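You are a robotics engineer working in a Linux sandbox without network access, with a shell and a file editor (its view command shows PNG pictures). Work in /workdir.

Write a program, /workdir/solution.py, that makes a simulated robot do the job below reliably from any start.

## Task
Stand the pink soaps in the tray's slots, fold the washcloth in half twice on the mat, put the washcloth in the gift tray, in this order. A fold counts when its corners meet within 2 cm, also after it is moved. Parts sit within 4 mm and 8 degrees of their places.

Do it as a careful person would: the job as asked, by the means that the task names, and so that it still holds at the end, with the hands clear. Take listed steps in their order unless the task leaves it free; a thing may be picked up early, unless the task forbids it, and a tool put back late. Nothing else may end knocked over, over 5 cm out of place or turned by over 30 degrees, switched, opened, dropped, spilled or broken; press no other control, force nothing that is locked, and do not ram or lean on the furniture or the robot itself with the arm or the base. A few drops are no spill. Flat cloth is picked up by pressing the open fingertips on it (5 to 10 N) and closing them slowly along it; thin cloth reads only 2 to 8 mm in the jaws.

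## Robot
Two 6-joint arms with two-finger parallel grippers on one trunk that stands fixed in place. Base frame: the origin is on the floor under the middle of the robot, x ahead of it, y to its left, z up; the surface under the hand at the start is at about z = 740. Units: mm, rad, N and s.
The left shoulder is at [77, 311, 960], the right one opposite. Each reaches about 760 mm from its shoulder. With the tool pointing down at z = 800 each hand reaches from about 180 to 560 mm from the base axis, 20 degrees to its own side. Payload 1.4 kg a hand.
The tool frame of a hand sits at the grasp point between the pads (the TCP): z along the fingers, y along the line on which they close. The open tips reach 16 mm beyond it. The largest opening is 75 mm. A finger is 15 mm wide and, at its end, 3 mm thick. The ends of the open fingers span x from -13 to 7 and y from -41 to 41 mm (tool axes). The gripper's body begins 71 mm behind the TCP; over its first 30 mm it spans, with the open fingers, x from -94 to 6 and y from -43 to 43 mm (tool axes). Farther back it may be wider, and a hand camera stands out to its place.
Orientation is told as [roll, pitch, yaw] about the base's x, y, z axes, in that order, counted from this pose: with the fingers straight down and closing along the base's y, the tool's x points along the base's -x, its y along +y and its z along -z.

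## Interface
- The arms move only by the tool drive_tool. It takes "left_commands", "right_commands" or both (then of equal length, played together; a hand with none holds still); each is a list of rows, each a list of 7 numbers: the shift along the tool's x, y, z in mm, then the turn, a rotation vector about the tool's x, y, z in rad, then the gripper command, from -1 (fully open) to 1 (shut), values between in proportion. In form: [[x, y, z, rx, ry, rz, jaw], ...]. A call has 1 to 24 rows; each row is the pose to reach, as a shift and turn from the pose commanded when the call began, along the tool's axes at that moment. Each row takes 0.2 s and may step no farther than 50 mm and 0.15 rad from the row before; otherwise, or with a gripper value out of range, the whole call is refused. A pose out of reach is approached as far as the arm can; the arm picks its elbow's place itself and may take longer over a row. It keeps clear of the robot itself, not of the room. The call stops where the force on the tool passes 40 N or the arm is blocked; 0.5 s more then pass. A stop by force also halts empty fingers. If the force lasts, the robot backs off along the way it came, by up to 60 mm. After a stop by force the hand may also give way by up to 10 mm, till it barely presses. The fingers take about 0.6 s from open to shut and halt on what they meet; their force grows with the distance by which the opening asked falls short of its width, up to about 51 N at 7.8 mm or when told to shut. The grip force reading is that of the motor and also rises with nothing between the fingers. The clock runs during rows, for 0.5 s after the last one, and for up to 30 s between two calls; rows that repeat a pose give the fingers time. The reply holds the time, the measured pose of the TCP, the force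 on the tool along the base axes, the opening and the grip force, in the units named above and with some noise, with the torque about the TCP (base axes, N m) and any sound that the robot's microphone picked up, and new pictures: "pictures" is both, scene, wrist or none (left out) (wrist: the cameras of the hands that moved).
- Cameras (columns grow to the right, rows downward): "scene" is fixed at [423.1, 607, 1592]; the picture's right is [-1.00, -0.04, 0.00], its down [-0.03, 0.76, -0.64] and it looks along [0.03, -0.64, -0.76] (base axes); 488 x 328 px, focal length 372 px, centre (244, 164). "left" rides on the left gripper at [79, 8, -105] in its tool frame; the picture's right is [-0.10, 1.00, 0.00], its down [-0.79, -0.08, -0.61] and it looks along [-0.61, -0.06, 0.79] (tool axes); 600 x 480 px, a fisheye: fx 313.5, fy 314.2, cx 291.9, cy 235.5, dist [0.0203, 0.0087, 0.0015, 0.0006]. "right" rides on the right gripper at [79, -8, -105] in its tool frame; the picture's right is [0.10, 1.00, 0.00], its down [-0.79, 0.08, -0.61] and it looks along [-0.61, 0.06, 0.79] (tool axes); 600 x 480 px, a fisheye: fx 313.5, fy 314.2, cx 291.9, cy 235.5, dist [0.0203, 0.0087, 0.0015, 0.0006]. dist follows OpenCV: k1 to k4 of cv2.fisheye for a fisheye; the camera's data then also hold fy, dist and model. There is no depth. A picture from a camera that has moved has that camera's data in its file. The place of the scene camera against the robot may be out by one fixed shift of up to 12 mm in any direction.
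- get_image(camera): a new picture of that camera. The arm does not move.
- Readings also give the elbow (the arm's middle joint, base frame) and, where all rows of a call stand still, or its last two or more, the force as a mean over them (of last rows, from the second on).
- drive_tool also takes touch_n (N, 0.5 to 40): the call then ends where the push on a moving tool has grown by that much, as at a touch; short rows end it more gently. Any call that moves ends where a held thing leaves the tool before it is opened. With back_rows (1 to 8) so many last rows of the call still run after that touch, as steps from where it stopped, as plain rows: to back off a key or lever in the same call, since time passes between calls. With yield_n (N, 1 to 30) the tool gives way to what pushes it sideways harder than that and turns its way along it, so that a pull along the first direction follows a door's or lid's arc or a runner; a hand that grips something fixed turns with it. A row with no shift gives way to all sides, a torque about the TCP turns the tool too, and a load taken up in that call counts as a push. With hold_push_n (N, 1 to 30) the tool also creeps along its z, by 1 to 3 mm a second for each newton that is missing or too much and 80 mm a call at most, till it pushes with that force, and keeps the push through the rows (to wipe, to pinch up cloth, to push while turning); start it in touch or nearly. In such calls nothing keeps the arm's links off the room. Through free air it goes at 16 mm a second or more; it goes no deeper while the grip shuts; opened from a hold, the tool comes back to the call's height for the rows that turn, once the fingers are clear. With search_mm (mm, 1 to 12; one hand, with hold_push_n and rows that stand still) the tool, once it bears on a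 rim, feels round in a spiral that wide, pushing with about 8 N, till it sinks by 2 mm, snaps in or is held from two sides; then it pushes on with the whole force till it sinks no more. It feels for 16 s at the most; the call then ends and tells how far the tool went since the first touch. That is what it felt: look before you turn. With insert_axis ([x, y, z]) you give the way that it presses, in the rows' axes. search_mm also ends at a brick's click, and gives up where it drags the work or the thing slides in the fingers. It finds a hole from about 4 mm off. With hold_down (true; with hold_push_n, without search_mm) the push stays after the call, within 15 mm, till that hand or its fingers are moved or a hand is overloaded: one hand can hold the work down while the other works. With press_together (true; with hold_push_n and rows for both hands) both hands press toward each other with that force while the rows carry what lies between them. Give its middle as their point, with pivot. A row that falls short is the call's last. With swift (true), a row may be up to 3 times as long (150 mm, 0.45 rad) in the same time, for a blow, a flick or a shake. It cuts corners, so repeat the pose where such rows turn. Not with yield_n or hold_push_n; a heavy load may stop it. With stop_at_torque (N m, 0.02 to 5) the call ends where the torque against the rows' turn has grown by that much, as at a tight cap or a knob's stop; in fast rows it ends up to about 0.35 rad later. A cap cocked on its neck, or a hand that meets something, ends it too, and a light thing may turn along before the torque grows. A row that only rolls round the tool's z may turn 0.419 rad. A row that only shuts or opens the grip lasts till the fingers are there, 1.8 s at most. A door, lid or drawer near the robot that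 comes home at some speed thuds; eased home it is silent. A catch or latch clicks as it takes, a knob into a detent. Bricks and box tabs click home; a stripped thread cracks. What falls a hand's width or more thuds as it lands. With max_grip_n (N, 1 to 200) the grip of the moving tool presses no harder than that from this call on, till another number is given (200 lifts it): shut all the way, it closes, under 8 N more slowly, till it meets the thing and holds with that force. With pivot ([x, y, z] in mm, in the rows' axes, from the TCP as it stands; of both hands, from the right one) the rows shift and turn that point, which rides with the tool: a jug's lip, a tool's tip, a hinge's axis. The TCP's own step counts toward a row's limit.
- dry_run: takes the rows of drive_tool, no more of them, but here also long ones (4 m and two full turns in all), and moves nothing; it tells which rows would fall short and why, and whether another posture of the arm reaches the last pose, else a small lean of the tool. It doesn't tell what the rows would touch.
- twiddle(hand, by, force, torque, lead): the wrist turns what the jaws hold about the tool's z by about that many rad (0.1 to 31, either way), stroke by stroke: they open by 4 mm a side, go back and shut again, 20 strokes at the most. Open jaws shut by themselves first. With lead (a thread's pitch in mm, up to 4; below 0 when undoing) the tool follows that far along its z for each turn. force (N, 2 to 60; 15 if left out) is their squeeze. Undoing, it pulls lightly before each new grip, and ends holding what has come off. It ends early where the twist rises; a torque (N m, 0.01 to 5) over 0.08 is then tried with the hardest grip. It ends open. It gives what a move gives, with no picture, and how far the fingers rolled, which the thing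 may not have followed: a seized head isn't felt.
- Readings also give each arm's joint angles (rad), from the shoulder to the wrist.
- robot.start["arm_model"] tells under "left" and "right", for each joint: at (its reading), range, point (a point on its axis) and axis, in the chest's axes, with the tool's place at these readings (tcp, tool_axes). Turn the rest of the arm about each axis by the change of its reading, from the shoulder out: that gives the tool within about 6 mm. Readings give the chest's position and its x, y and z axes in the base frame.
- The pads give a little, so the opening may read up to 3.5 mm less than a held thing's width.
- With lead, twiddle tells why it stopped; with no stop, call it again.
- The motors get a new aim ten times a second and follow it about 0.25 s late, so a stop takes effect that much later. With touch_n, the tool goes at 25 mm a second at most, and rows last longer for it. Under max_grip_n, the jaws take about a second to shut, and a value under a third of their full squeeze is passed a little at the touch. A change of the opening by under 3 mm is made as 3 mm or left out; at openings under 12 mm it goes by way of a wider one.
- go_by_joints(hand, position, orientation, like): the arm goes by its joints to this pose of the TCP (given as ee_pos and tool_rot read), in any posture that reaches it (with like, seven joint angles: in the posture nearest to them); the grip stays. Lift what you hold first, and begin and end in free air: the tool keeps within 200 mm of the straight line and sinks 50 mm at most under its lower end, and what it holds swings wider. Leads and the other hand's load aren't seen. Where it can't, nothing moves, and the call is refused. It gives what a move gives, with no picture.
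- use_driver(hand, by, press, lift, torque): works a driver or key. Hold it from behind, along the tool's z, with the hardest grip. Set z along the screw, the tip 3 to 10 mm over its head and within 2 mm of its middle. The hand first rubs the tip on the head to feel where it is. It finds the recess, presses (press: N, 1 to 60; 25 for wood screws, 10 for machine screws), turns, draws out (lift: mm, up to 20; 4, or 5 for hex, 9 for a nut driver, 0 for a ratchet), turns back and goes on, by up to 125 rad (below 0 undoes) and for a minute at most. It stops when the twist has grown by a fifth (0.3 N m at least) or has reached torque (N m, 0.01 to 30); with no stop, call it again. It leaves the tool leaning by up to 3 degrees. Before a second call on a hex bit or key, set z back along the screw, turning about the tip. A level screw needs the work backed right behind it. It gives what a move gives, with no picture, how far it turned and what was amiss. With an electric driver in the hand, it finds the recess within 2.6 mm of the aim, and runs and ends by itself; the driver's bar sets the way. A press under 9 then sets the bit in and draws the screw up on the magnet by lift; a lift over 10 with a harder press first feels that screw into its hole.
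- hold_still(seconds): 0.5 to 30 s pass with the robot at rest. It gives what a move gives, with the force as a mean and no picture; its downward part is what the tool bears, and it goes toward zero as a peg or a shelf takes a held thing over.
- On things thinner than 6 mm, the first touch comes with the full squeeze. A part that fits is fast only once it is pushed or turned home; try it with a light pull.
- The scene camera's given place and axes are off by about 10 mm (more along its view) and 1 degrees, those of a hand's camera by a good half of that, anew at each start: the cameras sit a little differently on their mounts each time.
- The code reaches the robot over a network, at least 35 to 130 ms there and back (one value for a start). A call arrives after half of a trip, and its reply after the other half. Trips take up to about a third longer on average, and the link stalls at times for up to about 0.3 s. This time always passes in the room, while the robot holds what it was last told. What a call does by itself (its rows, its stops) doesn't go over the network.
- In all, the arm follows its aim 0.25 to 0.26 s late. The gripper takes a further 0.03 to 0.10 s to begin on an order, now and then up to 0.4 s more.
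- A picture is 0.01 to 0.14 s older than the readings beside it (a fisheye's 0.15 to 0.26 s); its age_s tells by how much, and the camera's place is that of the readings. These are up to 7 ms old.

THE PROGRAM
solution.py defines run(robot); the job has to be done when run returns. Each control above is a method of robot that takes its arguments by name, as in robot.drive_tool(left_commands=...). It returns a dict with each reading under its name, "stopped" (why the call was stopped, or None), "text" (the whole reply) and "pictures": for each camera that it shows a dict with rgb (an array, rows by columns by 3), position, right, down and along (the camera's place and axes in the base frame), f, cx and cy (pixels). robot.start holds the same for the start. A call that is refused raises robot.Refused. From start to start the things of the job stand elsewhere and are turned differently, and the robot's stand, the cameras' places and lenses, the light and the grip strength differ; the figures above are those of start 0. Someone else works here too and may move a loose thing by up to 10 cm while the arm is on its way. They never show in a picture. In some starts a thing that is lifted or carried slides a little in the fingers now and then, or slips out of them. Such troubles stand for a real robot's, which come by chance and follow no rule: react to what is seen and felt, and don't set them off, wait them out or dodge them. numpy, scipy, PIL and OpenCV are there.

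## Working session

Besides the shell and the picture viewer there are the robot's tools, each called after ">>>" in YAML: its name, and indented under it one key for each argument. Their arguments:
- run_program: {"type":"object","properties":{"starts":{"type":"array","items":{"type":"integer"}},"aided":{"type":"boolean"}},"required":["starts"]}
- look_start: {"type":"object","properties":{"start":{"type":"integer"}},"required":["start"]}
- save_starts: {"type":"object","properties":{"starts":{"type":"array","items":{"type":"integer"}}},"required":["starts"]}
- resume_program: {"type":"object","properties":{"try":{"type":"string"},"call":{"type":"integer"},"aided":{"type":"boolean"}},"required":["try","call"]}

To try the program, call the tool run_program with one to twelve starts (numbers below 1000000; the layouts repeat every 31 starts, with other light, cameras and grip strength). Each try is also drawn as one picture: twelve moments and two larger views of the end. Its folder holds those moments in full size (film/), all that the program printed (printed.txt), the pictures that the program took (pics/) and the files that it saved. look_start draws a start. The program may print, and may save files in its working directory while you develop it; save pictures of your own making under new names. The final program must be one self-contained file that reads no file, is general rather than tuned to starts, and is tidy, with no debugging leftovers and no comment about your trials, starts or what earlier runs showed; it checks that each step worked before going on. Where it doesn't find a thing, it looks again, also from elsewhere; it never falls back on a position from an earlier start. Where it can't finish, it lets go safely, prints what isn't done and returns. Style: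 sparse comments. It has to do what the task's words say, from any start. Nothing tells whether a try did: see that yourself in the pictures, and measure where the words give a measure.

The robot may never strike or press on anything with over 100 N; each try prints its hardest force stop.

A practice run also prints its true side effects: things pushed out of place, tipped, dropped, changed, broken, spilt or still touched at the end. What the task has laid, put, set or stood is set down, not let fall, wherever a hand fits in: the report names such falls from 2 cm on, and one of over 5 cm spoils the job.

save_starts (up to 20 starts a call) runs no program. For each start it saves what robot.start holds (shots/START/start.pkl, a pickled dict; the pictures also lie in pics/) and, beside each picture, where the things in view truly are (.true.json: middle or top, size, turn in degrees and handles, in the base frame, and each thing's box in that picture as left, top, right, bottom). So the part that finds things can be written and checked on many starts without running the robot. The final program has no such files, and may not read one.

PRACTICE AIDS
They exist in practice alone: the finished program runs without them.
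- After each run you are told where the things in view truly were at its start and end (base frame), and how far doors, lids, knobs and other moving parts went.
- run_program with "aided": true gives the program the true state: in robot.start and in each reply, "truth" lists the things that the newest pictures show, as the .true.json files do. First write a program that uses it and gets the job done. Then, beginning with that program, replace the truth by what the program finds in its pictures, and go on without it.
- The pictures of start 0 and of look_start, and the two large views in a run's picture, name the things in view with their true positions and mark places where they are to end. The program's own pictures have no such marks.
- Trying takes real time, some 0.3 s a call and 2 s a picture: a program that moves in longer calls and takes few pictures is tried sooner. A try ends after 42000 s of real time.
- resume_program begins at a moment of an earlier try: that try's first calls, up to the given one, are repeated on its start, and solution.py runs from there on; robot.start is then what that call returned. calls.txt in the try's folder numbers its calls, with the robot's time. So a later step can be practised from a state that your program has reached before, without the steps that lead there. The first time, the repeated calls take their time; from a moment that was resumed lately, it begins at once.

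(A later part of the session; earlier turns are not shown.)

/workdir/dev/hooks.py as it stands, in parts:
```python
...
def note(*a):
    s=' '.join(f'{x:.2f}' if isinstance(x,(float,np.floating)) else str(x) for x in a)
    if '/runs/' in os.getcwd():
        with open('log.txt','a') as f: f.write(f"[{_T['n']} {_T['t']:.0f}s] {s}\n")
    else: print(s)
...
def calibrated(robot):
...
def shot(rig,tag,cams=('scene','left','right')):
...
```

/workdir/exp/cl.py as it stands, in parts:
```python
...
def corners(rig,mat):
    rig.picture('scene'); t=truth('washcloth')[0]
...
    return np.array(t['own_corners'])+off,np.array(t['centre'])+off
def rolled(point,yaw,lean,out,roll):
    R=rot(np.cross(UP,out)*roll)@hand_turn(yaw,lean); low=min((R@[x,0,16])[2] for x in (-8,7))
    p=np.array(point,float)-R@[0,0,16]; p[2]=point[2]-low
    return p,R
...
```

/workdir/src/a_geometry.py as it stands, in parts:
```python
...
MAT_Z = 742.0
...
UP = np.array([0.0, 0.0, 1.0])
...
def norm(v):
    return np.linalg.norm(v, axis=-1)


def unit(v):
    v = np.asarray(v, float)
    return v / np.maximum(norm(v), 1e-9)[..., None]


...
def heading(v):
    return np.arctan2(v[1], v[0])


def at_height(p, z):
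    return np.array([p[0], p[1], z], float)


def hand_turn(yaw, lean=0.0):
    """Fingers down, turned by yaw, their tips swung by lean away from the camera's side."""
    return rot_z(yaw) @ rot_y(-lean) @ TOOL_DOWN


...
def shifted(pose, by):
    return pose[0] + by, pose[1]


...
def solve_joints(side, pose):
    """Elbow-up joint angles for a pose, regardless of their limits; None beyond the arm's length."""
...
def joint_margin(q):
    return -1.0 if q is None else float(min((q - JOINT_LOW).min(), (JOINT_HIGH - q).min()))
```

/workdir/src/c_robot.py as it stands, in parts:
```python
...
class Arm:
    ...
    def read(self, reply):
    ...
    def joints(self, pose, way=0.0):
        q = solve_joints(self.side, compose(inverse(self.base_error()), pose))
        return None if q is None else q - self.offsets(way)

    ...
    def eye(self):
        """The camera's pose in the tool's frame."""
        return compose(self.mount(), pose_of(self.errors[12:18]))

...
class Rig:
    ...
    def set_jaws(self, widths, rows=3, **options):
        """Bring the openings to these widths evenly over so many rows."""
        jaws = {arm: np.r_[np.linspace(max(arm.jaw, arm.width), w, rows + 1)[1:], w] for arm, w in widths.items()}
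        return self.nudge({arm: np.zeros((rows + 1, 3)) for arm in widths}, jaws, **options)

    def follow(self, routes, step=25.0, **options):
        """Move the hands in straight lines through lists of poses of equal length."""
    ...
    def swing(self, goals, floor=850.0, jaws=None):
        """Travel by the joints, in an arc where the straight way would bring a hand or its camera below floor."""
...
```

```bash
cd /workdir && cat dev/hooks.py dev/build.py dev/lib.py dev/mont.py exp/cl.py exp/e4.py exp/e9.py exp/e8.py exp/e10.py
```

```text
import pickle, os, time
np.set_printoptions(precision=2,suppress=True,linewidth=220)
_T={'t':0.0,'n':0,'k':0}
def note(*a):
    s=' '.join(f'{x:.2f}' if isinstance(x,(float,np.floating)) else str(x) for x in a)
    if '/runs/' in os.getcwd():
        with open('log.txt','a') as f: f.write(f"[{_T['n']} {_T['t']:.0f}s] {s}\n")
    else: print(s)
def keep(name,obj):
    if '/runs/' in os.getcwd():
        _T['k']+=1
        with open(f"k{_T['k']:03d}_{name}.pkl",'wb') as f: pickle.dump(obj,f)
def bgr(view): return np.clip(view.rgb[:,:,::-1]*190/view.level,0,255).astype(np.uint8)
def show_fit(fit,k=2,crop=False):
    out=[]
    for v in dict.fromkeys(m[0] for m in fit.marks):
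        im=cv2.resize(bgr(v),None,fx=k,fy=k,interpolation=cv2.INTER_CUBIC)
        for m in fit.marks:
            if m[0] is not v: continue
            for a,b,f in zip(*m[1:]):
                if np.abs(a).max()>2000: continue
                cv2.circle(im,tuple(np.int32((a*k+(k-1)/2)*8)),7,(0,255,0) if f else (255,80,0),-1,cv2.LINE_AA,3)
                if f: cv2.circle(im,tuple(np.int32((b*k+(k-1)/2)*8)),5,(0,0,255),-1,cv2.LINE_AA,3)
        if crop:
            P=np.vstack([m[1] for m in fit.marks if m[0] is v]); c=np.int32((P.min(0)+P.max(0))/2*k); r=int(crop*k)
            c=np.clip(c,0,im.shape[1::-1]); im=np.pad(im,((r,r),(r,r),(0,0)))[c[1]:c[1]+2*r,c[0]:c[0]+2*r]
        out.append(im)
    return out
def snap(name,im):
    if '/runs/' in os.getcwd():
        _T['k']+=1; cv2.imwrite(f"d{_T['k']:03d}_{name}.jpg",im,[cv2.IMWRITE_JPEG_QUALITY,88])
def calibrated(robot):
    rig=Rig(robot); key='/workdir/ck/cal_%s.pkl'%('_'.join('%.1f'%v for v in rig.scene_pose[0]))
    if os.path.exists(key):
        d=pickle.load(open(key,'rb'))
        for a in rig.arms: a.__dict__.update(d[a.name])
        rig.scene_pose,rig.scene_white,mat=d['scene']
        for a in rig.arms:
            if robot.start[a.name+'_gripper_force']>15: a.jaw=0
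        if robot.start['time_s']<1: rig.set_jaws({a:75 for a in rig.arms},1); rig.park(*rig.arms)
    else:
        mat=Survey(rig).run()
        d={a.name:{k:getattr(a,k) for k in ('errors','white','hidden','tips','mounts')} for a in rig.arms}; d['scene']=(rig.scene_pose,rig.scene_white,mat)
        pickle.dump(d,open(key,'wb'))
    return rig,mat
def truth(name,key=None):
    return [t for t in (_T.get('truth') or []) if t['name']==name and (key is None or key in t)]
def shot(rig,tag,cams=('scene','left','right')):
    ims=[]
    for c in cams[::-1]:
        im=rig.picture(c)['rgb'][:,:,::-1]
        if c=='scene': im=cv2.resize(im[40:,90:400],None,fx=480/288,fy=480/288,interpolation=cv2.INTER_CUBIC)[:480]
        else: im=im[:400,60:540]; im=np.pad(im,((0,80),(0,0),(0,0)))
        ims.append(np.clip(im*(200/np.percentile(im,90)),0,255).astype(np.uint8))
    im=np.ascontiguousarray(np.hstack(ims[::-1])); cv2.putText(im,tag,(5,20),0,0.7,(0,0,255),2); snap(tag,im)
    t=truth('washcloth')
    note(tag,*[(a.name[0],np.round(a.pose[0]).astype(int).tolist(),round(a.width,1),np.round(a.force).astype(int).tolist()) for a in rig.arms],*([np.int32(t[0]['own_corners']).tolist(),t[0].get('lies_open'),t[0].get('top_z')] if t else []))
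import sys,glob,re
mode=sys.argv[1] if len(sys.argv)>1 else 'dev'
parts=[open(f).read() for f in sorted(glob.glob('/workdir/src/*.py'))]
src=''.join(parts)
if mode=='final':
    src='\n'.join(l for l in src.split('\n') if not l.rstrip().endswith('#dev')).rstrip()+'\n'
else:
    src+='\n'+open('/workdir/dev/hooks.py').read()
    if mode!='dev': src+='\n'+open(mode).read()
compile(src,'solution.py','exec'); open('/workdir/solution.py','w').write(src)
import glob,pickle,json,time,os,sys
for _f in sorted(glob.glob('/workdir/src/*.py')): exec(compile(open(_f).read(),_f,'exec'))
exec(compile(open('/workdir/dev/hooks.py').read(),'hooks','exec'))
np.set_printoptions(precision=2,suppress=True,linewidth=220)
def things(s):
    o={}
    for c in ['scene','right','left']:
        for t in json.load(open(f'/workdir/shots/{s%31}/pics/000_{c}.true.json'))['things']: o[(t['name'],tuple(t.get('centre',t.get('top'))))]=t
    return list(o.values())
def sheet(ims,n,f=1.0,name='out/a.png'):
    h=max(i.shape[0] for i in ims); w=max(i.shape[1] for i in ims)
    ims=[np.pad(i if i.ndim==3 else np.dstack([i]*3),((0,h-i.shape[0]),(0,w-i.shape[1]),(0,0))) for i in ims]
    while len(ims)%n: ims.append(ims[0]*0)
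    im=np.vstack([np.hstack(ims[i:i+n]) for i in range(0,len(ims),n)]).astype(np.uint8)
    cv2.imwrite('/workdir/'+name,cv2.resize(im,None,fx=f,fy=f,interpolation=cv2.INTER_AREA if f<1 else cv2.INTER_CUBIC))
import sys,glob,cv2,numpy as np
# mont.py rundir-glob pattern ncols scale
fs=sorted(glob.glob(f'/workdir/runs/{sys.argv[1]}/{sys.argv[2]}')); n=int(sys.argv[3]); f=float(sys.argv[4])
if len(sys.argv)>5: fs=eval('fs['+sys.argv[5]+']')
ims=[cv2.imread(x) for x in fs]
h=max(i.shape[0] for i in ims); w=max(i.shape[1] for i in ims)
ims=[np.pad(i,((0,h-i.shape[0]),(0,w-i.shape[1]),(0,0))) for i in ims]
while len(ims)%n: ims.append(ims[0]*0)
im=np.vstack([np.hstack(ims[i:i+n]) for i in range(0,len(ims),n)])
cv2.imwrite('/workdir/out/a.png',cv2.resize(im,None,fx=f,fy=f,interpolation=cv2.INTER_AREA)); print(len(fs),im.shape)
def tip_pose(point,yaw,lean):
    R=hand_turn(yaw,lean); tip=np.array([0.,0,16]); low=min((R@[x,0,16])[2] for x in (-8,7))
    p=np.array(point,float)-R@tip; p[2]=point[2]-low
    return p,R
def best_pose(rig,arm,point,closing,others={}):
    best=None
    for flip in (0,np.pi):
        for lean in np.radians(np.arange(-20,56,5)):
            yaw=wrap(closing-np.pi/2+flip); pose=tip_pose(point,yaw,lean); q=arm.joints(pose); m=joint_margin(q)
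            if m<0.05: continue
            g=rig.gap({**others,arm:q})
            c=abs(lean)+3*max(0,0.35-m)+max(0,40-g)/20+0.15*abs(q[5])+2*max(0,0.9-q[2])
            if best is None or c<best[0]: best=(c,yaw,lean,m,g)
    note(arm.name,'pose',np.round(point),best and np.array([best[0],np.degrees(best[1]),np.degrees(best[2]),best[3],best[4]]))
    return best[1],best[2]
def pinch(rig,arms,opening=50,force=7,tag=None,rows=8):
    poses={a:tip_pose(*v) for a,v in arms.items()}
    rig.swing({a:a.joints(shifted(p,[0,0,70])) for a,p in poses.items()},850,{a:opening for a in poses})
    near={a:shifted(p,[0,0,14]) for a,p in poses.items()}
    rig.follow({a:[p] for a,p in near.items()}); rig.settle(near,2,1)
    rig.follow({a:[shifted(p,[0,0,2])] for a,p in poses.items()})
    rig.nudge({a:[[0,0,-force/0.45*k/3] for k in (1,2,3,3)] for a in poses})
    if tag: shot(rig,tag+'_pressed')
    r=rig.nudge({a:np.zeros((rows+2,3)) for a in poses},{a:list(np.linspace(opening,14,rows+1)[1:])+[0,0] for a in poses}); note('grip',[(r[a.name+'_width'],r[a.name+'_gripper_force']) for a in poses])
    if tag: shot(rig,tag+'_closed')
    rig.nudge({a:[[0,0,force/0.45*k/2] for k in (1,2)] for a in poses})
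    rig.follow({a:[shifted(p,[0,0,25])] for a,p in poses.items()})
    r=rig.nudge({a:[[0,0,0]] for a in poses}); note('grip',[(r[a.name+'_width'],r[a.name+'_gripper_force']) for a in poses])
def corners(rig,mat):
    rig.picture('scene'); t=truth('washcloth')[0]
    off=at_height(mat[0]-min(([x,y,0] for x,y in [(a,b) for a in (388,438,488) for b in (-90,-40,10)]+[(423,-338),(387,-303)]),key=lambda p:norm(p-at_height(mat[0],0))),0)
    return np.array(t['own_corners'])+off,np.array(t['centre'])+off
def rolled(point,yaw,lean,out,roll):
    R=rot(np.cross(UP,out)*roll)@hand_turn(yaw,lean); low=min((R@[x,0,16])[2] for x in (-8,7))
    p=np.array(point,float)-R@[0,0,16]; p[2]=point[2]-low
    return p,R
def sweep(rig,a,anchor,out,opening,yaw,lean,force=7,rows=3,roll=0.0,tag=None,drag=0):
    p=rolled(anchor+out*opening/2+UP*opening/2*np.sin(roll),yaw,lean,out,roll)
    rig.swing({a:a.joints(shifted(p,[0,0,70]))},850,{a:opening})
    rig.follow({a:[shifted(p,[0,0,20])]}); rig.settle({a:shifted(p,[0,0,20])},2,1)
    rig.follow({a:[shifted(p,[0,0,2])]})
    rig.nudge({a:[[0,0,-force/0.45*k/2] for k in (1,2)]})
    if tag: shot(rig,tag+'_pressed')
    w=np.r_[np.linspace(opening,14,rows+1)[1:],0,0]; sh=-(out+UP*np.sin(roll))*((opening-np.maximum(w,8))/2+drag*np.minimum(np.arange(1,len(w)+1)/2,1))[:,None]
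    r=rig.nudge({a:sh},{a:list(w)})
    if r['stopped']: r=rig.nudge({a:np.zeros((2,3))},{a:[0,0]})
    note('grip',a.width,r[a.name+'_gripper_force'])
    if tag: shot(rig,tag+'_closed')
    rig.nudge({a:[[0,0,force/0.45]]})
exec(open('/workdir/exp/cl.py').read())
def run(robot):
    rig,mat=calibrated(robot); L,R=rig.arms
    def go(x,z,w,lean,y=-30,step=20,yaw=1.2):
        rig.follow({a:[tip_pose([x,y+a.side*w/2,z],-a.side*yaw,lean)] for a in rig.arms},step); shot(rig,f'x{x}z{z}w{w}',('scene','right'))
    go(570,990,205,0.65,yaw=0.9)
    go(550,930,205,0.6,yaw=0.9)
    go(470,860,205,0.5,yaw=1.0)
    go(380,780,205,0.4)
    go(360,748,205,0.3,yaw=0.9)
    rig.set_jaws({a:40 for a in rig.arms},2); shot(rig,'open',('scene','right'))
    rig.follow({a:[shifted(a.pose,[-10,a.side*20,90])] for a in rig.arms}); shot(rig,'up',('scene','right'))
    rig.park(L,R); shot(rig,'end',('scene','right'))
exec(open('/workdir/exp/cl.py').read())
exec(open('/workdir/exp/e8.py').read())
def run(robot):
    rig,mat=calibrated(robot); L,R=rig.arms
    C,_=corners(rig,mat); s=unit(at_height(C[0]-C[1],0)); d=np.cross(UP,s)
    P={L:at_height(C[0]+133.5*d-15*s,MAT_Z),R:at_height(C[1]+133.5*d+20*s,MAT_Z)}
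    yaw={a:heading(-a.side*s) for a in P}
    pinch(rig,{a:(P[a],yaw[a],0.15) for a in P},opening=45,rows=2)
    def go(pts,step=22):
        rig.follow({a:[tip_pose(P[a]+u*d+v*s+[0,0,z],yaw[a],0.25) for u,v,z in pts] for a in rig.arms},step); shot(rig,f'{pts[-1]}',('scene',))
    go([(0,0,90),(0,0,150),(-15,38,150)]); go([(-5,38,115),(25,38,90),(75,38,50),(100,38,12)])
    rig.set_jaws({a:45 for a in rig.arms},1)
    rig.follow({a:[shifted(a.pose,[0,0,100])] for a in rig.arms}); shot(rig,'up')
    rig.swing({R:R.joints((np.array([250,-260,880.]),hand_turn(0.9,0.8)))}); shot(rig,'half')
    fold2(rig,mat,drag=25)
exec(open('/workdir/exp/cl.py').read())
def fold2(rig,mat,g=48,opening=62,drag=15,roll=0.14,roll2=0.14,zend=24,over=0):
    L,R=rig.arms; a=L
    C,_=corners(rig,mat); s=unit(at_height(C[0]+C[3]-C[1]-C[2],0)); d=np.cross(UP,s); yaw=heading(-d)
    E=at_height((C[0]+C[3])/2+62*d,MAT_Z); length=norm((C[0]+C[3]-C[1]-C[2])/2)
    sweep(rig,a,E-g*s,s,opening,yaw,0.3,roll=roll,force=8,tag='end',drag=drag)
    def go(pts,step=20):
        rig.follow({a:[rolled(E-u*s+[0,0,z],yaw,0.3+0.1*u/250,s,roll+(roll2-roll)*(u-g)/(length-2*g)) for u,z in pts]},step); shot(rig,f'{np.int32(pts[-1])}',('scene','left'))
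    r=length/2-g
    go([(length/2-r*np.cos(t),r*np.sin(t)) for t in np.radians([25,55,90,125,150])]+[(length-g-4+over,zend)])
    rig.set_jaws({a:40},1); shot(rig,'open',('scene','left'))
    rig.follow({a:[shifted(a.pose,[0,0,90]-20*s)]}); shot(rig,'up')
exec(open('/workdir/exp/cl.py').read())
def cs(rig,mat): return corners(rig,mat)[0]
def grab_end(rig,mat,a,E,s,yaw,lean,g,drag,roll=0.14,force=7,light=3):
    opening=75; C0=cs(rig,mat)
    p=rolled(E-(g-drag)*s+s*opening/2+UP*8,yaw,lean,s,0.0)
    rig.swing({a:a.joints(shifted(p,[0,0,60]))},850,{a:opening})
    rig.follow({a:[shifted(p,[0,0,14])]}); rig.settle({a:shifted(p,[0,0,14])},2,1)
    rig.follow({a:[shifted(p,[0,0,-light/0.45])]}); x0=a.pose[0].copy(); note('pressed',x0-p[0],a.force)
    for k in range(4):
        rest=drag-(x0-a.pose[0])@s
        if rest<3: break
        rig.nudge({a:[-s*rest/2,-s*rest]}); note('dragged',(x0-a.pose[0])@s,a.pose[0][2]-p[0][2],a.force,((C0-cs(rig,mat))@s))
    shot(rig,'dragged',('left',))
    anchor=at_height(a.pose[0]+a.pose[1]@[0,0,16]-s*opening/2,MAT_Z); g=(E-anchor)@s
    p=rolled(anchor+s*opening/2+UP*opening/2*np.sin(roll),yaw,lean,s,roll)
    rig.follow({a:[p]}); rig.nudge({a:[[0,0,-force/0.45]]}); note('down',a.pose[0]-p[0],a.force,((C0-cs(rig,mat))@s))
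    w=np.array([55,35,14,0,0.]); sh=-(s+UP*np.sin(roll)*0.5)*((opening-np.maximum(w,8))/2*1.25)[:,None]
    r=rig.nudge({a:sh},{a:list(w)})
    if r['stopped']: r=rig.nudge({a:np.zeros((2,3))},{a:[0,0]})
    note('grip',a.width,r[a.name+'_gripper_force'],'g',g,(E-a.pose[0]-a.pose[1]@[0,0,16])@s+4,a.force,((C0-cs(rig,mat))@s)); shot(rig,'closed',('left',))
    rig.nudge({a:[[0,0,force/0.45]]})
    return g
def run(robot):
    rig,mat=calibrated(robot); L,R=rig.arms; a=L; roll=0.14
    C=cs(rig,mat); s=unit(at_height(C[0]+C[3]-C[1]-C[2],0)); d=np.cross(UP,s); yaw=heading(-d)
    E=at_height((C[0]+C[3])/2+60*d,MAT_Z); length=norm((C[0]+C[3]-C[1]-C[2])/2)
    g=grab_end(rig,mat,a,E,s,yaw,0.3,48,22)
    def go(pts,step=20):
        rig.follow({a:[rolled(E-u*s+[0,0,z],yaw,0.3+0.1*u/250,s,roll) for u,z in pts]},step); shot(rig,f'{np.int32(pts[-1])}',('left',))
    r=length/2-g-4
    go([(length/2-4-r*np.cos(t),r*np.sin(t)) for t in np.radians([25,55,90,125,150])]+[(length-g-15,24)])
    rig.set_jaws({a:40},1); shot(rig,'open',('left',))
    rig.follow({a:[shifted(a.pose,[0,0,90]-20*s)]}); shot(rig,'up',('left',)); shot(rig,'up',('right',)); note(cs(rig,mat))
```

View /workdir/start0/pics/000_scene.png

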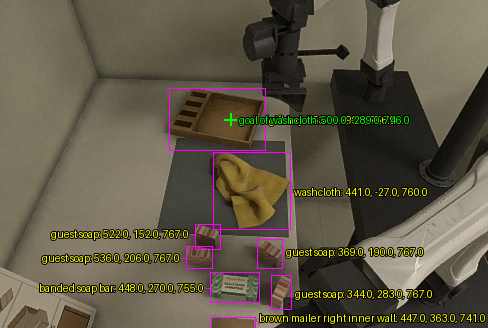

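```bash
cd /workdir && cat shots/0/pics/*scene*.true.json | head -c 4000; ls runs; ls runs/018_start0 runs/018_start0/film
```

```text
{"time_s": 0.0, "things": [{"name": "gift tray", "centre": [533.0, -296.0, 756.0], "size": [260.0, 208.0, 30.0], "yaw": -12.0, "tilt": 1, "foot_top_z": [740.0, 772.0], "box": [169, 88, 265, 150]}, {"name": "guest soap", "centre": [344.0, 283.0, 767.0], "size": [54.0, 24.0, 54.0], "yaw": -115.0, "tilt": 0, "foot_top_z": [740.0, 794.0], "box": [271, 275, 291, 309]}, {"name": "guest soap", "centre": [536.0, 206.0, 767.0], "size": [54.0, 24.0, 54.0], "yaw": -7.0, "tilt": 0, "foot_top_z": [740.0, 794.0], "box": [186, 246, 212, 268]}, {"name": "guest soap", "centre": [369.0, 190.0, 767.0], "size": [54.0, 24.0, 54.0], "yaw": -35.0, "tilt": 0, "foot_top_z": [740.0, 794.0], "box": [257, 239, 282, 268]}, {"name": "guest soap", "centre": [522.0, 152.0, 767.0], "size": [54.0, 24.0, 54.0], "yaw": 161.0, "tilt": 0, "foot_top_z": [740.0, 794.0], "box": [195, 224, 220, 249]}, {"name": "washcloth", "centre": [441.0, -27.0, 760.0], "corners": [[518.0, -118.0, 767.0], [516.0, -23.0, 752.0], [392.0, 100.0, 747.0], [309.0, -40.0, 754.0]], "top_z": 798.0, "own_corners": [[454.0, -25.0, 745.0], [529.0, -109.0, 745.0], [321.0, -20.0, 745.0], [446.0, 112.0, 746.0]], "lies_open": 0.4, "box": [213, 152, 290, 229]}, {"name": "mat", "top": [488.0, -40.0, 742.0], "size": [340.0, 340.0], "yaw": -90.0}, {"name": "gift tray", "top": [500.0, -289.0, 746.0], "size": [180.0, 196.0], "yaw": -12.0}, {"name": "brown mailer right front ear", "centre": [369.0, 433.0, 741.0], "handles": [[373.0, 416.0, 741.0]], "moves": "turns", "axis": [-1.0, 0.0, 0.0], "pivot": [367.0, 455.0, 741.0], "now": -0.0, "shut_open": [90.0, 0.0]}, {"name": "brown mailer front wall", "centre": [368.0,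 540.0, 741.0], "moves": "turns", "axis": [0.0, 1.0, 0.0], "pivot": [396.0, 540.0, 741.0], "now": 0.0, "shut_open": [90.0, 0.0]}, {"name": "brown mailer right outer wall", "centre": [447.0, 424.0, 741.0], "moves": "turns", "axis": [-1.0, 0.0, 0.0], "pivot": [447.0, 452.0, 741.0], "now": -0.0, "shut_open": [90.0, 0.0]}, {"name": "brown mailer right wall top", "centre": [447.0, 393.0, 741.0], "moves": "turns", "axis": [-1.0, 0.0, 0.0], "pivot": [447.0, 397.0, 741.0], "now": -0.0, "shut_open": [90.0, 0.0]}, {"name": "brown mailer", "centre": [447.0, 540.0, 741.0], "size": [176.0, 103.0, 3.0], "yaw": -90.0, "tilt": 0, "foot_top_z": [740.0, 743.0]}, {"name": "brown mailer right inner wall", "centre": [447.0, 363.0, 741.0], "handles": [[447.0, 344.0, 741.0]], "moves": "turns", "axis": [-1.0, 0.0, 0.0], "pivot": [447.0, 390.0, 741.0], "now": -0.0, "shut_open": [90.0, 0.0], "box": [211, 317, 255, 328]}, {"name": "brown mailer left front ear", "centre": [369.0, 647.0, 741.0], "handles": [[373.0, 664.0, 741.0]], "moves": "turns", "axis": [1.0, 0.0, 0.0], "pivot": [367.0, 625.0, 741.0], "now": -0.0, "shut_open": [90.0, 0.0]}, {"name": "banded soap bar", "centre": [448.0, 270.0, 755.0], "size": [105.0, 51.0, 30.0], "yaw": -4.0, "tilt": 0, "foot_top_z": [740.0, 770.0], "box": [210, 272, 259, 302]}]}003_start0
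004_start27
004_start58
005_start12
005_start15
005_start4
006_start12
007_start0
008_start0
009_start0
010_start0
011_start0
012_start0
013_start0
014_start0
015_start0
016_start0
017_start0
018_start0
019_start0
runs/018_start0:
calls.txt
d001_(-15, 38, 150).jpg
d002_(100, 38, 12).jpg
d003_up.jpg
d004_half.jpg
d005_end_pressed.jpg
d006_end_closed.jpg
d007_[223  24].jpg
d008_open.jpg
d009_up.jpg
film
film.png
log.txt
pics
printed.txt
solution.py

runs/018_start0/film:
00_66s.png
01_66s.png
02_66s.png
03_82s.png
04_88s.png
05_91s.png
06_97s.png
07_97s.png
08_104s.png
09_111s.png
10_112s.png
11_114s.png
```

```bash
cd /workdir && cat runs/018_start0/log.txt; cat runs/018_start0/printed.txt; python3 dev/mont.py '018_start0' 'd*.jpg' 2 0.6 '2:'
```

```text
[10 82s] grip [(6.3, 9.0), (5.5, 9.0)]
[13 85s] grip [(3.8, 50.5), (5.0, 7.1)]
[15 88s] (-15, 38, 150) ('l', [485, 131, 912], 3.8, [-4, 0, -1]) ('r', [457, -117, 911], 5.0, [-8, -3, -2]) [[485, 143, 773], [469, -129, 773], [461, -127, 775], [481, 147, 777]] 0.09 910.00
[17 90s] (100, 38, 12) ('l', [368, 142, 772], 3.8, [1, 0, 1]) ('r', [344, -105, 773], 5.0, [0, -1, 2]) [[491, 142, 749], [461, -133, 751], [450, -129, 745], [484, 145, 744]] 0.48 772.00
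[22 94s] up ('l', [366, 142, 869], 44.7, [0, 1, -3]) ('r', [344, -107, 871], 45.1, [1, 0, -2]) [[491, 142, 749], [461, -133, 751], [450, -129, 745], [484, 144, 744]] 0.50 771.00
[26 97s] half ('l', [366, 142, 870], 44.7, [0, 1, -2]) ('r', [251, -260, 881], 45.1, [2, -2, 1]) [[491, 142, 749], [461, -133, 751], [450, -129, 745], [484, 144, 744]] 0.50 771.00
[34 104s] end_pressed ('l', [415, 136, 759], 61.7, [-8, 2, 12]) ('r', [250, -260, 881], 45.1, [2, -1, 0]) [[491, 142, 749], [461, -133, 751], [450, -129, 745], [484, 144, 744]] 0.50 771.00
[35 106s] grip 7.60 45.50
[38 106s] end_closed ('l', [413, 110, 760], 7.6, [-4, 8, 19]) ('r', [250, -260, 880], 45.1, [1, 0, 1]) [[477, 142, 757], [461, -130, 753], [450, -129, 746], [469, 140, 753]] 0.47 778.00
[42 110s] [223  24] ('l', [385, -87, 790], 6.7, [-3, 4, 2]) ('r', [250, -260, 880], 45.1, [0, -1, 1]) [[455, -71, 791], [461, -130, 752], [450, -129, 745], [447, -73, 784]] 0.24 800.00
[45 112s] open ('l', [386, -90, 790], 39.7, [-2, 3, 1]) ('r', [250, -260, 880], 45.1, [1, -1, 1]) [[452, -135, 796], [461, -130, 751], [450, -129, 745], [449, -127, 783]] 0.25 805.00
[49 114s] up ('l', [383, -110, 878], 39.7, [0, 2, -2]) ('r', [250, -260, 880], 45.1, [2, -1, 1]) [[447, -159, 747], [461, -130, 751], [450, -129, 745], [448, -137, 765]] 0.28 790.00
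7 (1920, 2954, 3)
```

View /workdir/out/a.png

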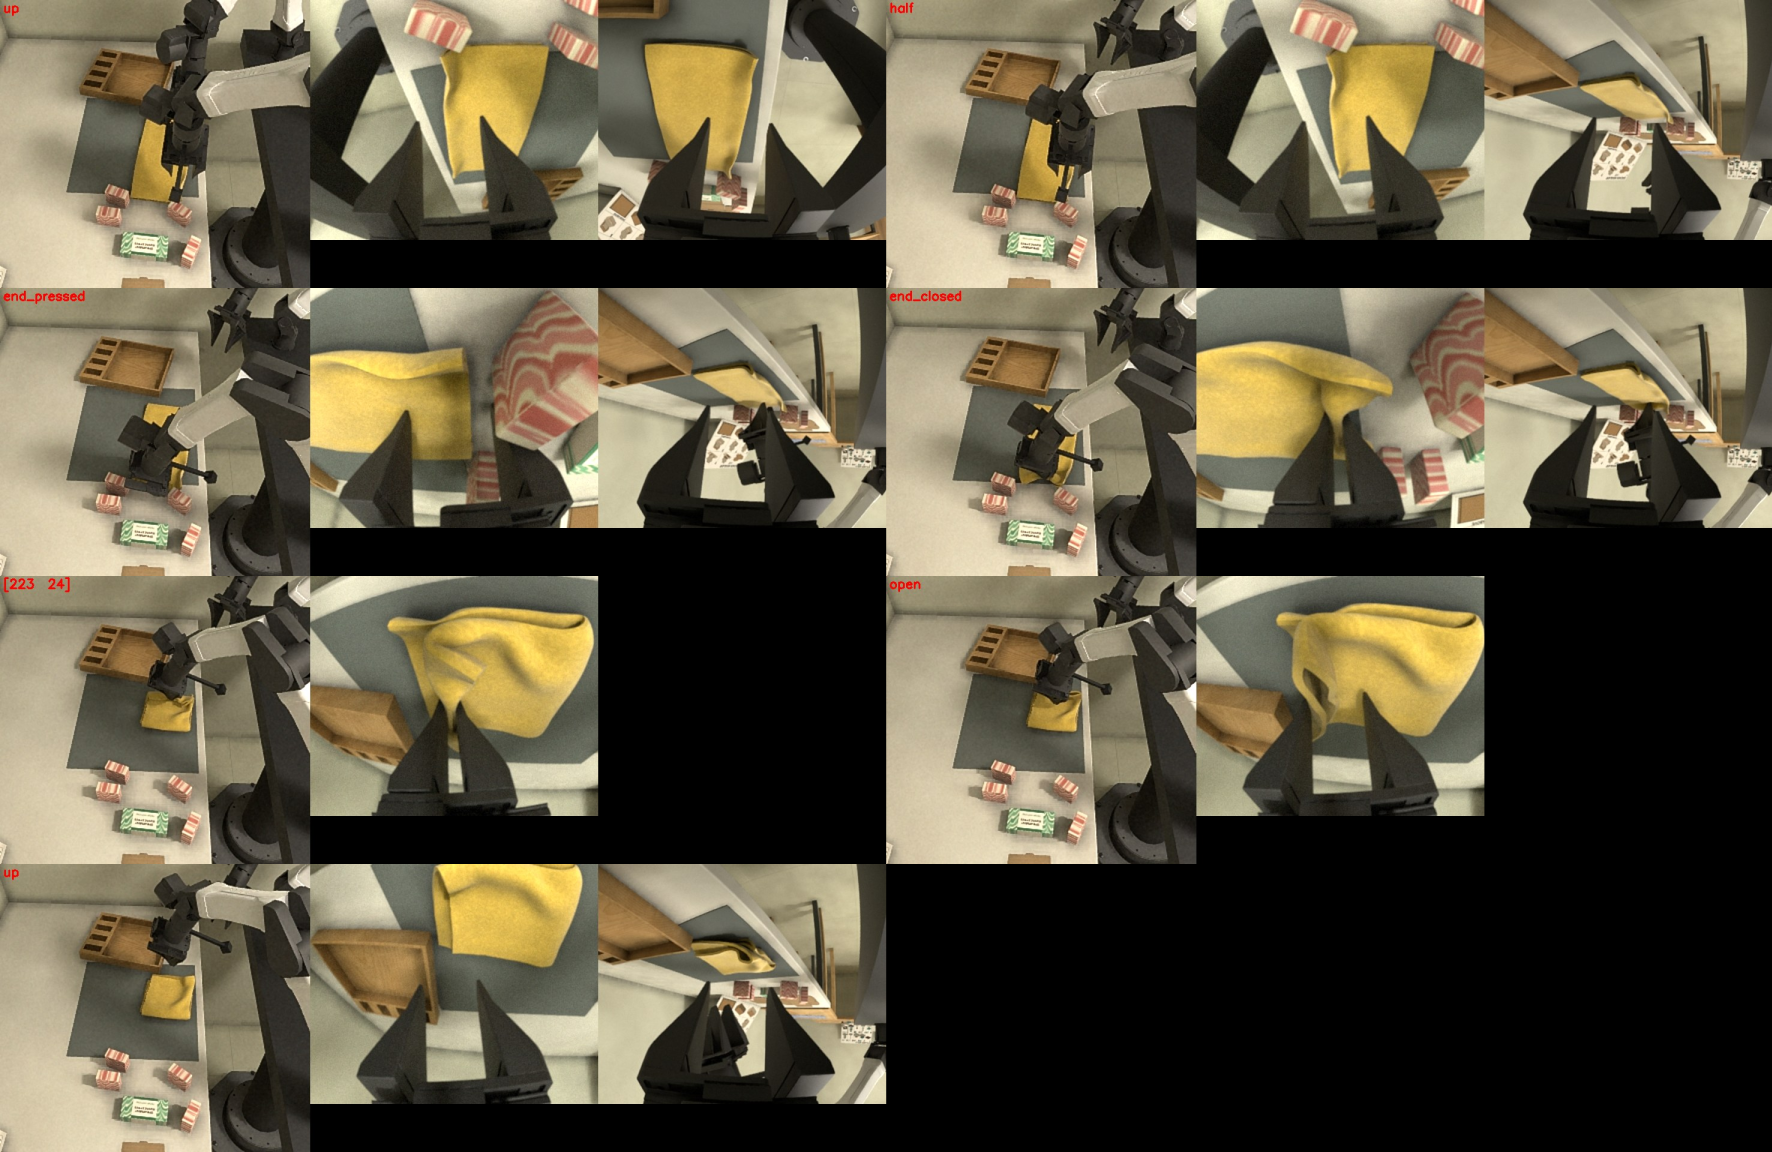

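View /workdir/runs/018_start0/film.png

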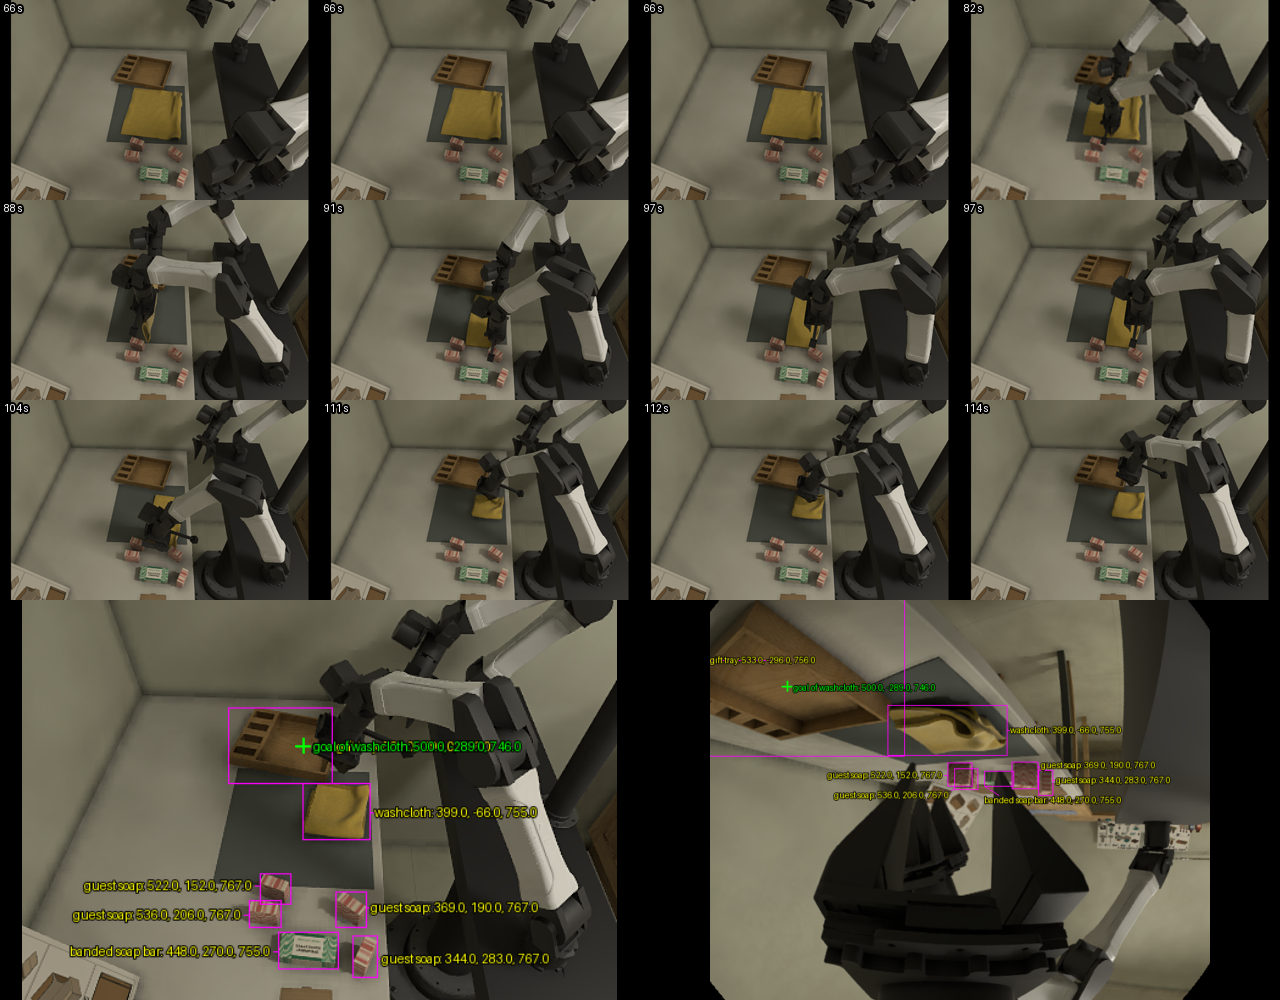

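```bash
cd /workdir && cat >> exp/cl.py <<'EOF'
def rel(rig,mat,s,d,ref=2):
    C=corners(rig,mat)[0]; D=C-C[ref]
    far=max(norm((a-b)[:2]) for a in C for b in C)
    return np.int32(np.round(np.c_[D@-s,D@-d,C[:,2]-MAT_Z])).tolist(),'max %.0f'%far
def look_from(rig,arm,target,yaw,lean,dist):
    R=hand_turn(yaw,lean); aim=R@unit([-0.45,0,0.89]); pose=(target-aim*dist-R@arm.eye()[0],R)
    q=arm.joints(pose)
    if joint_margin(q)<0.02: note('no view',yaw,lean); return False
    rig.swing({arm:q},850,{arm:75}); return True
EOF
cat > exp/e11.py <<'EOF'
exec(open('/workdir/exp/cl.py').read())
def run(robot):
    rig,mat=calibrated(robot); L,R=rig.arms; a=L; roll=0.14; g=48; roll2=-0.9
    C,_=corners(rig,mat); s=unit(at_height(C[0]+C[3]-C[1]-C[2],0)); d=np.cross(UP,s); yaw=heading(-d)
    E=at_height((C[0]+C[3])/2+55*d,MAT_Z); length=norm((C[0]+C[3]-C[1]-C[2])/2)
    sweep(rig,a,E-g*s,s,62,yaw,0.3,roll=roll,force=8,drag=0)
    def go(pts,step=20):
        rig.follow({a:[rolled(E-u*s+[0,0,z],yaw,0.3,s,r) for u,z,r in pts]},step); shot(rig,f'{np.int32(pts[-1])}',('left','right')); note(rel(rig,mat,s,d))
    r=length/2-g-4
    go([(length/2-4-r*np.cos(t),r*np.sin(t),roll+(roll2-roll)*t/np.pi) for t in np.radians([25,55,90,125,150])]+[(length-g-10,26,roll2)])
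    rig.set_jaws({a:30},1); shot(rig,'open',('left','right')); note(rel(rig,mat,s,d))
    rig.follow({a:[shifted(a.pose,[0,0,35]-45*s),shifted(a.pose,[0,0,100]-55*s)]}); shot(rig,'up',('left','right')); note(rel(rig,mat,s,d))
    if look_from(rig,a,C[2],0.3,0.0,190): shot(rig,'end',('left','right'))
EOF
python3 dev/build.py exp/e11.py
```

```text
(no output)
```

>>> resume_program:
  try: "018_start0"
  call: 103
  aided: true

```text
start 0: the program crashed; ended at 107 s after 10 calls; force stops 0; side effects: washcloth is still touched; picture: runs/020_start0/film.png
truly, at the start (base frame, mm): gift tray middle [533.0, -296.0, 756.0], turned -12.0 degrees; guest soap middle [344.0, 283.0, 767.0], turned -115.0 degrees; guest soap middle [536.0, 206.0, 767.0], turned -7.0 degrees; guest soap middle [369.0, 190.0, 767.0], turned -35.0 degrees; guest soap middle [522.0, 152.0, 767.0], turned 161.0 degrees; washcloth middle [441.0, -27.0, 760.0], its own corners [[454.0, -25.0, 745.0], [529.0, -109.0, 745.0], [321.0, -20.0, 745.0], [446.0, 112.0, 746.0]], 40% lying open; mat top [488.0, -40.0, 742.0], turned -90.0 degrees; gift tray top [500.0, -289.0, 746.0], turned -12.0 degrees; brown mailer right front ear middle [369.0, 433.0, 741.0], turned to -0.0 degrees (shut 90.0, open 0.0); brown mailer front wall middle [368.0, 540.0, 741.0], turned to 0.0 degrees (shut 90.0, open 0.0); brown mailer right outer wall middle [447.0, 424.0, 741.0], turned to -0.0 degrees (shut 90.0, open 0.0); brown mailer right wall top middle [447.0, 393.0, 741.0], turned to -0.0 degrees (shut 90.0, open 0.0); brown mailer middle [447.0, 540.0, 741.0], turned -90.0 degrees; brown mailer right inner wall middle [447.0, 363.0, 741.0], turned to -0.0 degrees (shut 90.0,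 open 0.0); brown mailer left front ear middle [369.0, 647.0, 741.0], turned to -0.0 degrees (shut 90.0, open 0.0); banded soap bar middle [448.0, 270.0, 755.0], turned -4.0 degrees
truly, at the end (base frame, mm): gift tray middle [533.0, -296.0, 756.0], turned -12.0 degrees; guest soap middle [344.0, 283.0, 767.0], turned -115.0 degrees; guest soap middle [536.0, 206.0, 767.0], turned -7.0 degrees; guest soap middle [369.0, 190.0, 767.0], turned -35.0 degrees; guest soap middle [522.0, 152.0, 767.0], turned 161.0 degrees; washcloth middle [411.0, 11.0, 750.0], its own corners [[481.0, 139.0, 754.0], [461.0, -130.0, 752.0], [450.0, -129.0, 746.0], [473.0, 136.0, 750.0]], 47% lying open; mat top [488.0, -40.0, 742.0], turned -90.0 degrees; gift tray top [500.0, -289.0, 746.0], turned -12.0 degrees; banded soap bar middle [448.0, 270.0, 755.0], turned -4.0 degrees; brown mailer right inner wall middle [447.0, 363.0, 741.0], turned to -0.0 degrees (shut 90.0, open 0.0); brown mailer middle [447.0, 540.0, 741.0], turned -90.0 degrees; brown mailer front wall middle [368.0, 540.0, 741.0], turned to 0.0 degrees (shut 90.0, open 0.0); brown mailer back wall middle [526.0, 540.0, 741.0], turned to -0.0 degrees (shut 90.0, open 0.0)
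truly, parts that move: brown mailer right front ear turns from 90 (shut) to 0 (open) degrees: -0 at the start, -0 to -0 on the way, -0 at the end; brown mailer front wall turns from 90 (shut) to 0 (open) degrees: 0 at the start, 0 to 0 on the way, 0 at the end; brown mailer right outer wall turns from 90 (shut) to 0 (open) degrees: -0 at the start, -0 to -0 on the way, -0 at the end; brown mailer right wall top turns from 90 (shut) to 0 (open) degrees: -0 at the start, -0 to -0 on the way, -0 at the end; brown mailer right inner wall turns from 90 (shut) to 0 (open) degrees: -0 at the start, -0 to -0 on the way, -0 at the end; brown mailer left front ear turns from 90 (shut) to 0 (open) degrees: -0 at the start, -0 to -0 on the way, -0 at the end; brown mailer right lid wing turns from 90 (shut) to 0 (open) degrees: 0 at the start, 0 to 0 on the way, 0 at the end; brown mailer back wall turns from 90 (shut) to 0 (open) degrees: -0 at the start, -0 to -0 on the way, -0 at the end
Traceback (most recent call last):
  File "solution.py", line 982, in run
    go([(length/2-4-r*np.cos(t),r*np.sin(t),roll+(roll2-roll)*t/np.pi) for t in np.radians([25,55,90,125,150])]+[(length-g-10,26,roll2)])
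    ~~^^^^^^^^^^^^^^^^^^^^^^^^^^^^^^^^^^^^^^^^^^^^^^^^^^^^^^^^^^^^^^^^^^^^^^^^^^^^^^^^^^^^^^^^^^^^^^^^^^^^^^^^^^^^^^^^^^^^^^^^^^^^^^^^^^^
  File "solution.py", line 980, in go
    rig.follow({a:[rolled(E-u*s+[0,0,z],yaw,0.3,s,r) for u,z,r in pts]},step); shot(rig,f'{np.int32(pts[-1])}',('left','right')); note(rel(rig,mat,s,d))
    ~~~~~~~~~~^^^^^^^^^^^^^^^^^^^^^^^^^^^^^^^^^^^^^^^^^^^^^^^^^^^^^^^^^^^^^^^
  File "solution.py", line 716, in follow
    raise Trouble("a place is out of the %s arm's reach" % arm.name)
<run_path>.Trouble: a place is out of the left arm's reach
```

```bash
cd /workdir && cat runs/020*/log.txt; python3 dev/mont.py '020*' 'd*.jpg' 2 0.8
```

```text
[9 106s] grip 7.80 46.60Traceback (most recent call last):
  File "/workdir/dev/mont.py", line 6, in <module>
    h=max(i.shape[0] for i in ims); w=max(i.shape[1] for i in ims)
ValueError: max() iterable argument is empty
```

View /workdir/out/a.png

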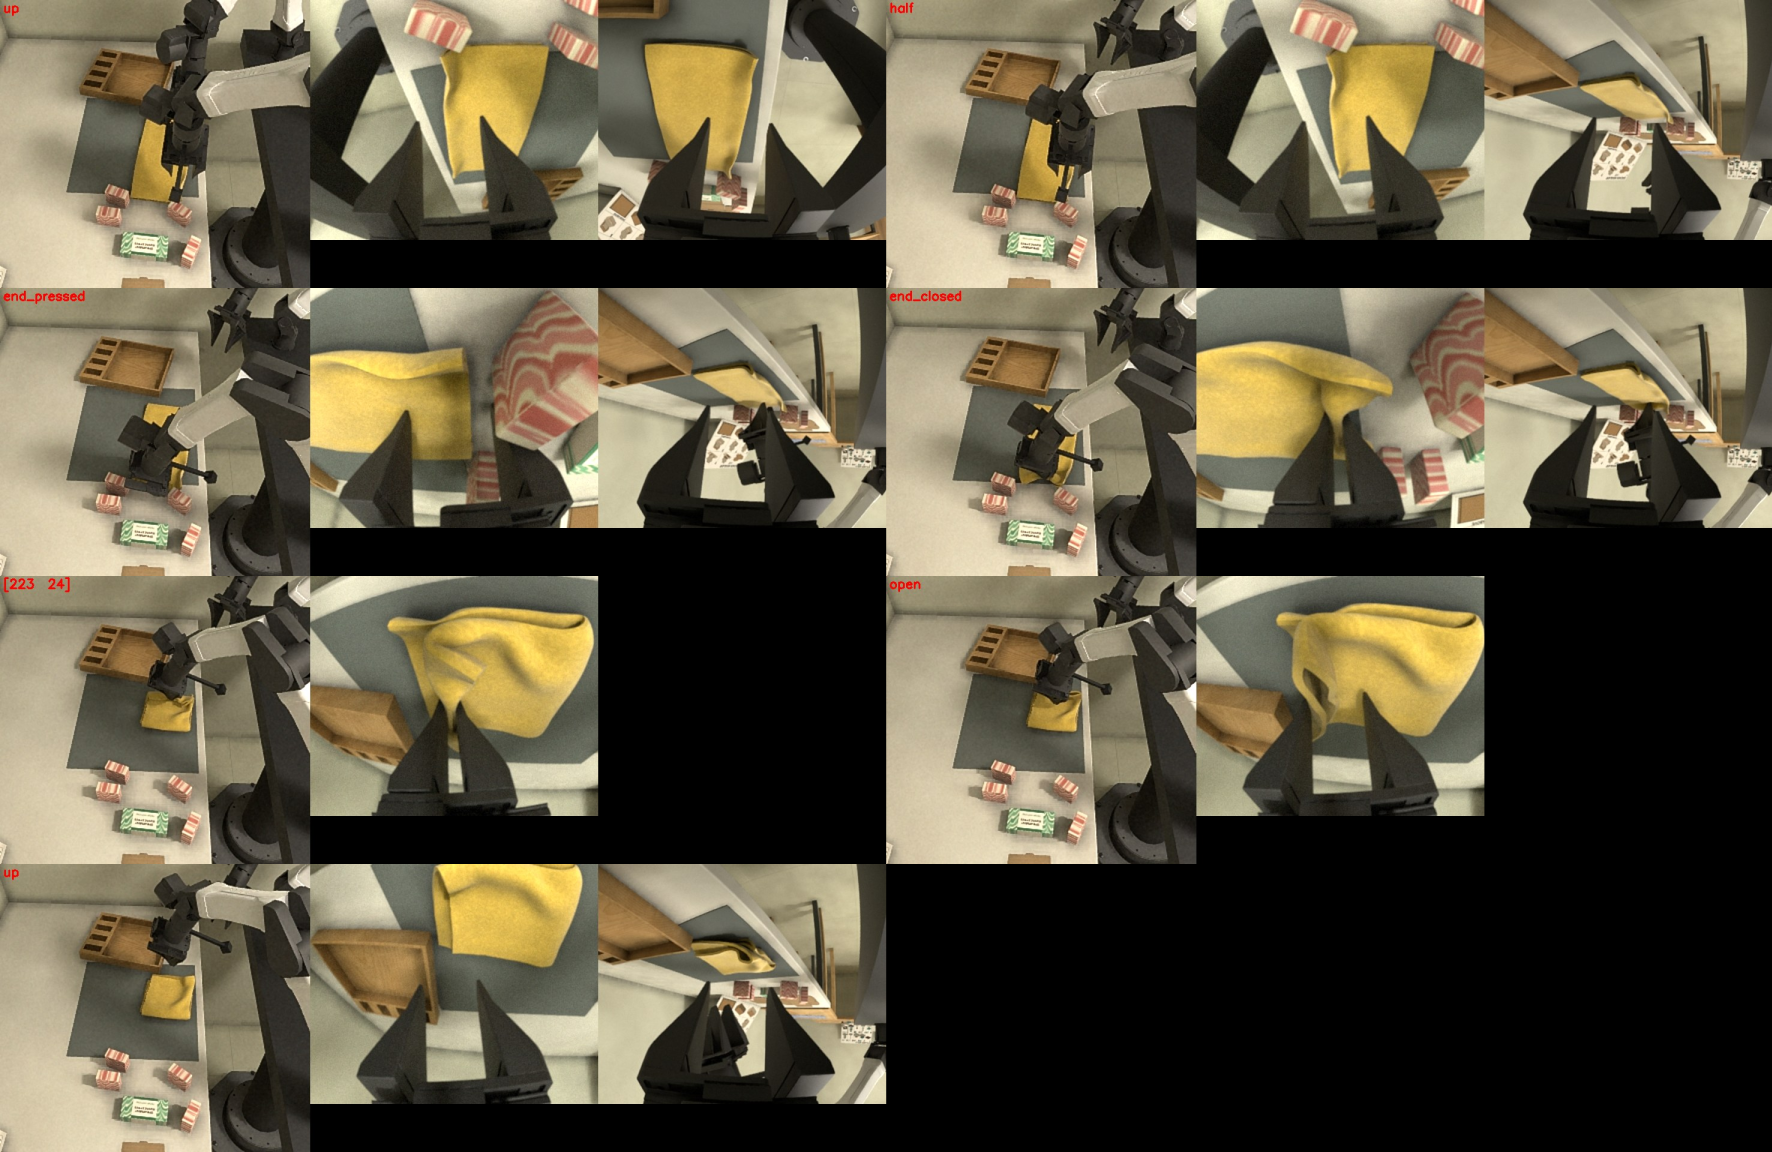

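```bash
cd /workdir && cat > dev/t9.py <<'EOF'
exec(open('/workdir/dev/lib.py').read()); exec(open('/workdir/exp/cl.py').read())
C=np.array([[491, 142, 749], [461, -133, 751], [450, -129, 745], [484, 144, 744.]])
s=unit(at_height(C[0]+C[3]-C[1]-C[2],0)); d=np.cross(UP,s); yaw=heading(-d)
E=at_height((C[0]+C[3])/2+55*d,MAT_Z)
for side in (1,-1):
  for name,u,z,sg in (('pickL',20,4,1),('relR',218,26,1),('pickR',255,4,-1),('relL',57,26,-1)):
    print(side,name,[(round(l,1),[round(r,1) for r in np.arange(-1.1,0.5,0.1) if joint_margin(solve_joints(side,rolled(E-u*s+[0,0,z],yaw,l,s*sg,r)))>0.03][::1][:1]+[round(r,1) for r in np.arange(-1.1,0.5,0.1) if joint_margin(solve_joints(side,rolled(E-u*s+[0,0,z],yaw,l,s*sg,r)))>0.03][-1:]) for l in np.arange(0,0.9,0.2)])
EOF
python3 dev/t9.py | sed 's/np.float64//g; s/[()]//g'
```

```text
1 pickL [0.0, [-0.7, 0.4], 0.2, [-0.9, 0.4], 0.4, [-1.1, 0.4], 0.6, [-1.1, 0.4], 0.8, [-1.1, 0.4]]
1 relR [0.0, [0.1, 0.4], 0.2, [-0.1, 0.4], 0.4, [-0.3, 0.4], 0.6, [-0.5, 0.4], 0.8, [-0.8, 0.4]]
1 pickR [0.0, [-1.1, -0.2], 0.2, [-1.1, 0.0], 0.4, [-1.1, 0.2], 0.6, [-1.1, 0.4], 0.8, [-1.1, 0.4]]
1 relL [0.0, [-1.1, 0.4], 0.2, [-1.1, 0.4], 0.4, [-1.1, 0.4], 0.6, [-1.1, 0.4], 0.8, [-1.1, 0.4]]
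-1 pickL [0.0, [-1.1, -0.4], 0.2, [-1.1, -0.2], 0.4, [-1.1, -0.1], 0.6, [-1.1, 0.1], 0.8, [-1.1, 0.2]]
-1 relR [0.0, [-1.1, 0.4], 0.2, [-1.1, 0.4], 0.4, [-1.1, 0.4], 0.6, [-1.1, 0.4], 0.8, [-0.9, 0.4]]
-1 pickR [0.0, [-0.5, 0.4], 0.2, [-0.7, 0.4], 0.4, [-0.9, 0.4], 0.6, [-1.0, 0.4], 0.8, [-1.1, 0.4]]
-1 relL [0.0, [0.2, 0.4], 0.2, [0.1, 0.4], 0.4, [-0.1, 0.4], 0.6, [-0.2, 0.4], 0.8, [-0.3, 0.4]]
```

```bash
cd /workdir && sed -i 's/roll2=-0.9/roll2=-0.72/; s/yaw,0.3,/yaw,0.7,/g' exp/e11.py && sed -i 's/rig.follow({a:\[shifted(a.pose,\[0,0,35\]-45\*s),shifted(a.pose,\[0,0,100\]-55\*s)\]})/rig.follow({a:[rolled(E-(length-g+20)*s+[0,0,60],yaw,0.75,s,-0.5),rolled(E-(length-g+20)*s+[0,0,120],yaw,0.7,s,-0.2)]})/' exp/e11.py && python3 dev/build.py exp/e11.py; rm out/a.png
```

```text
(no output)
```

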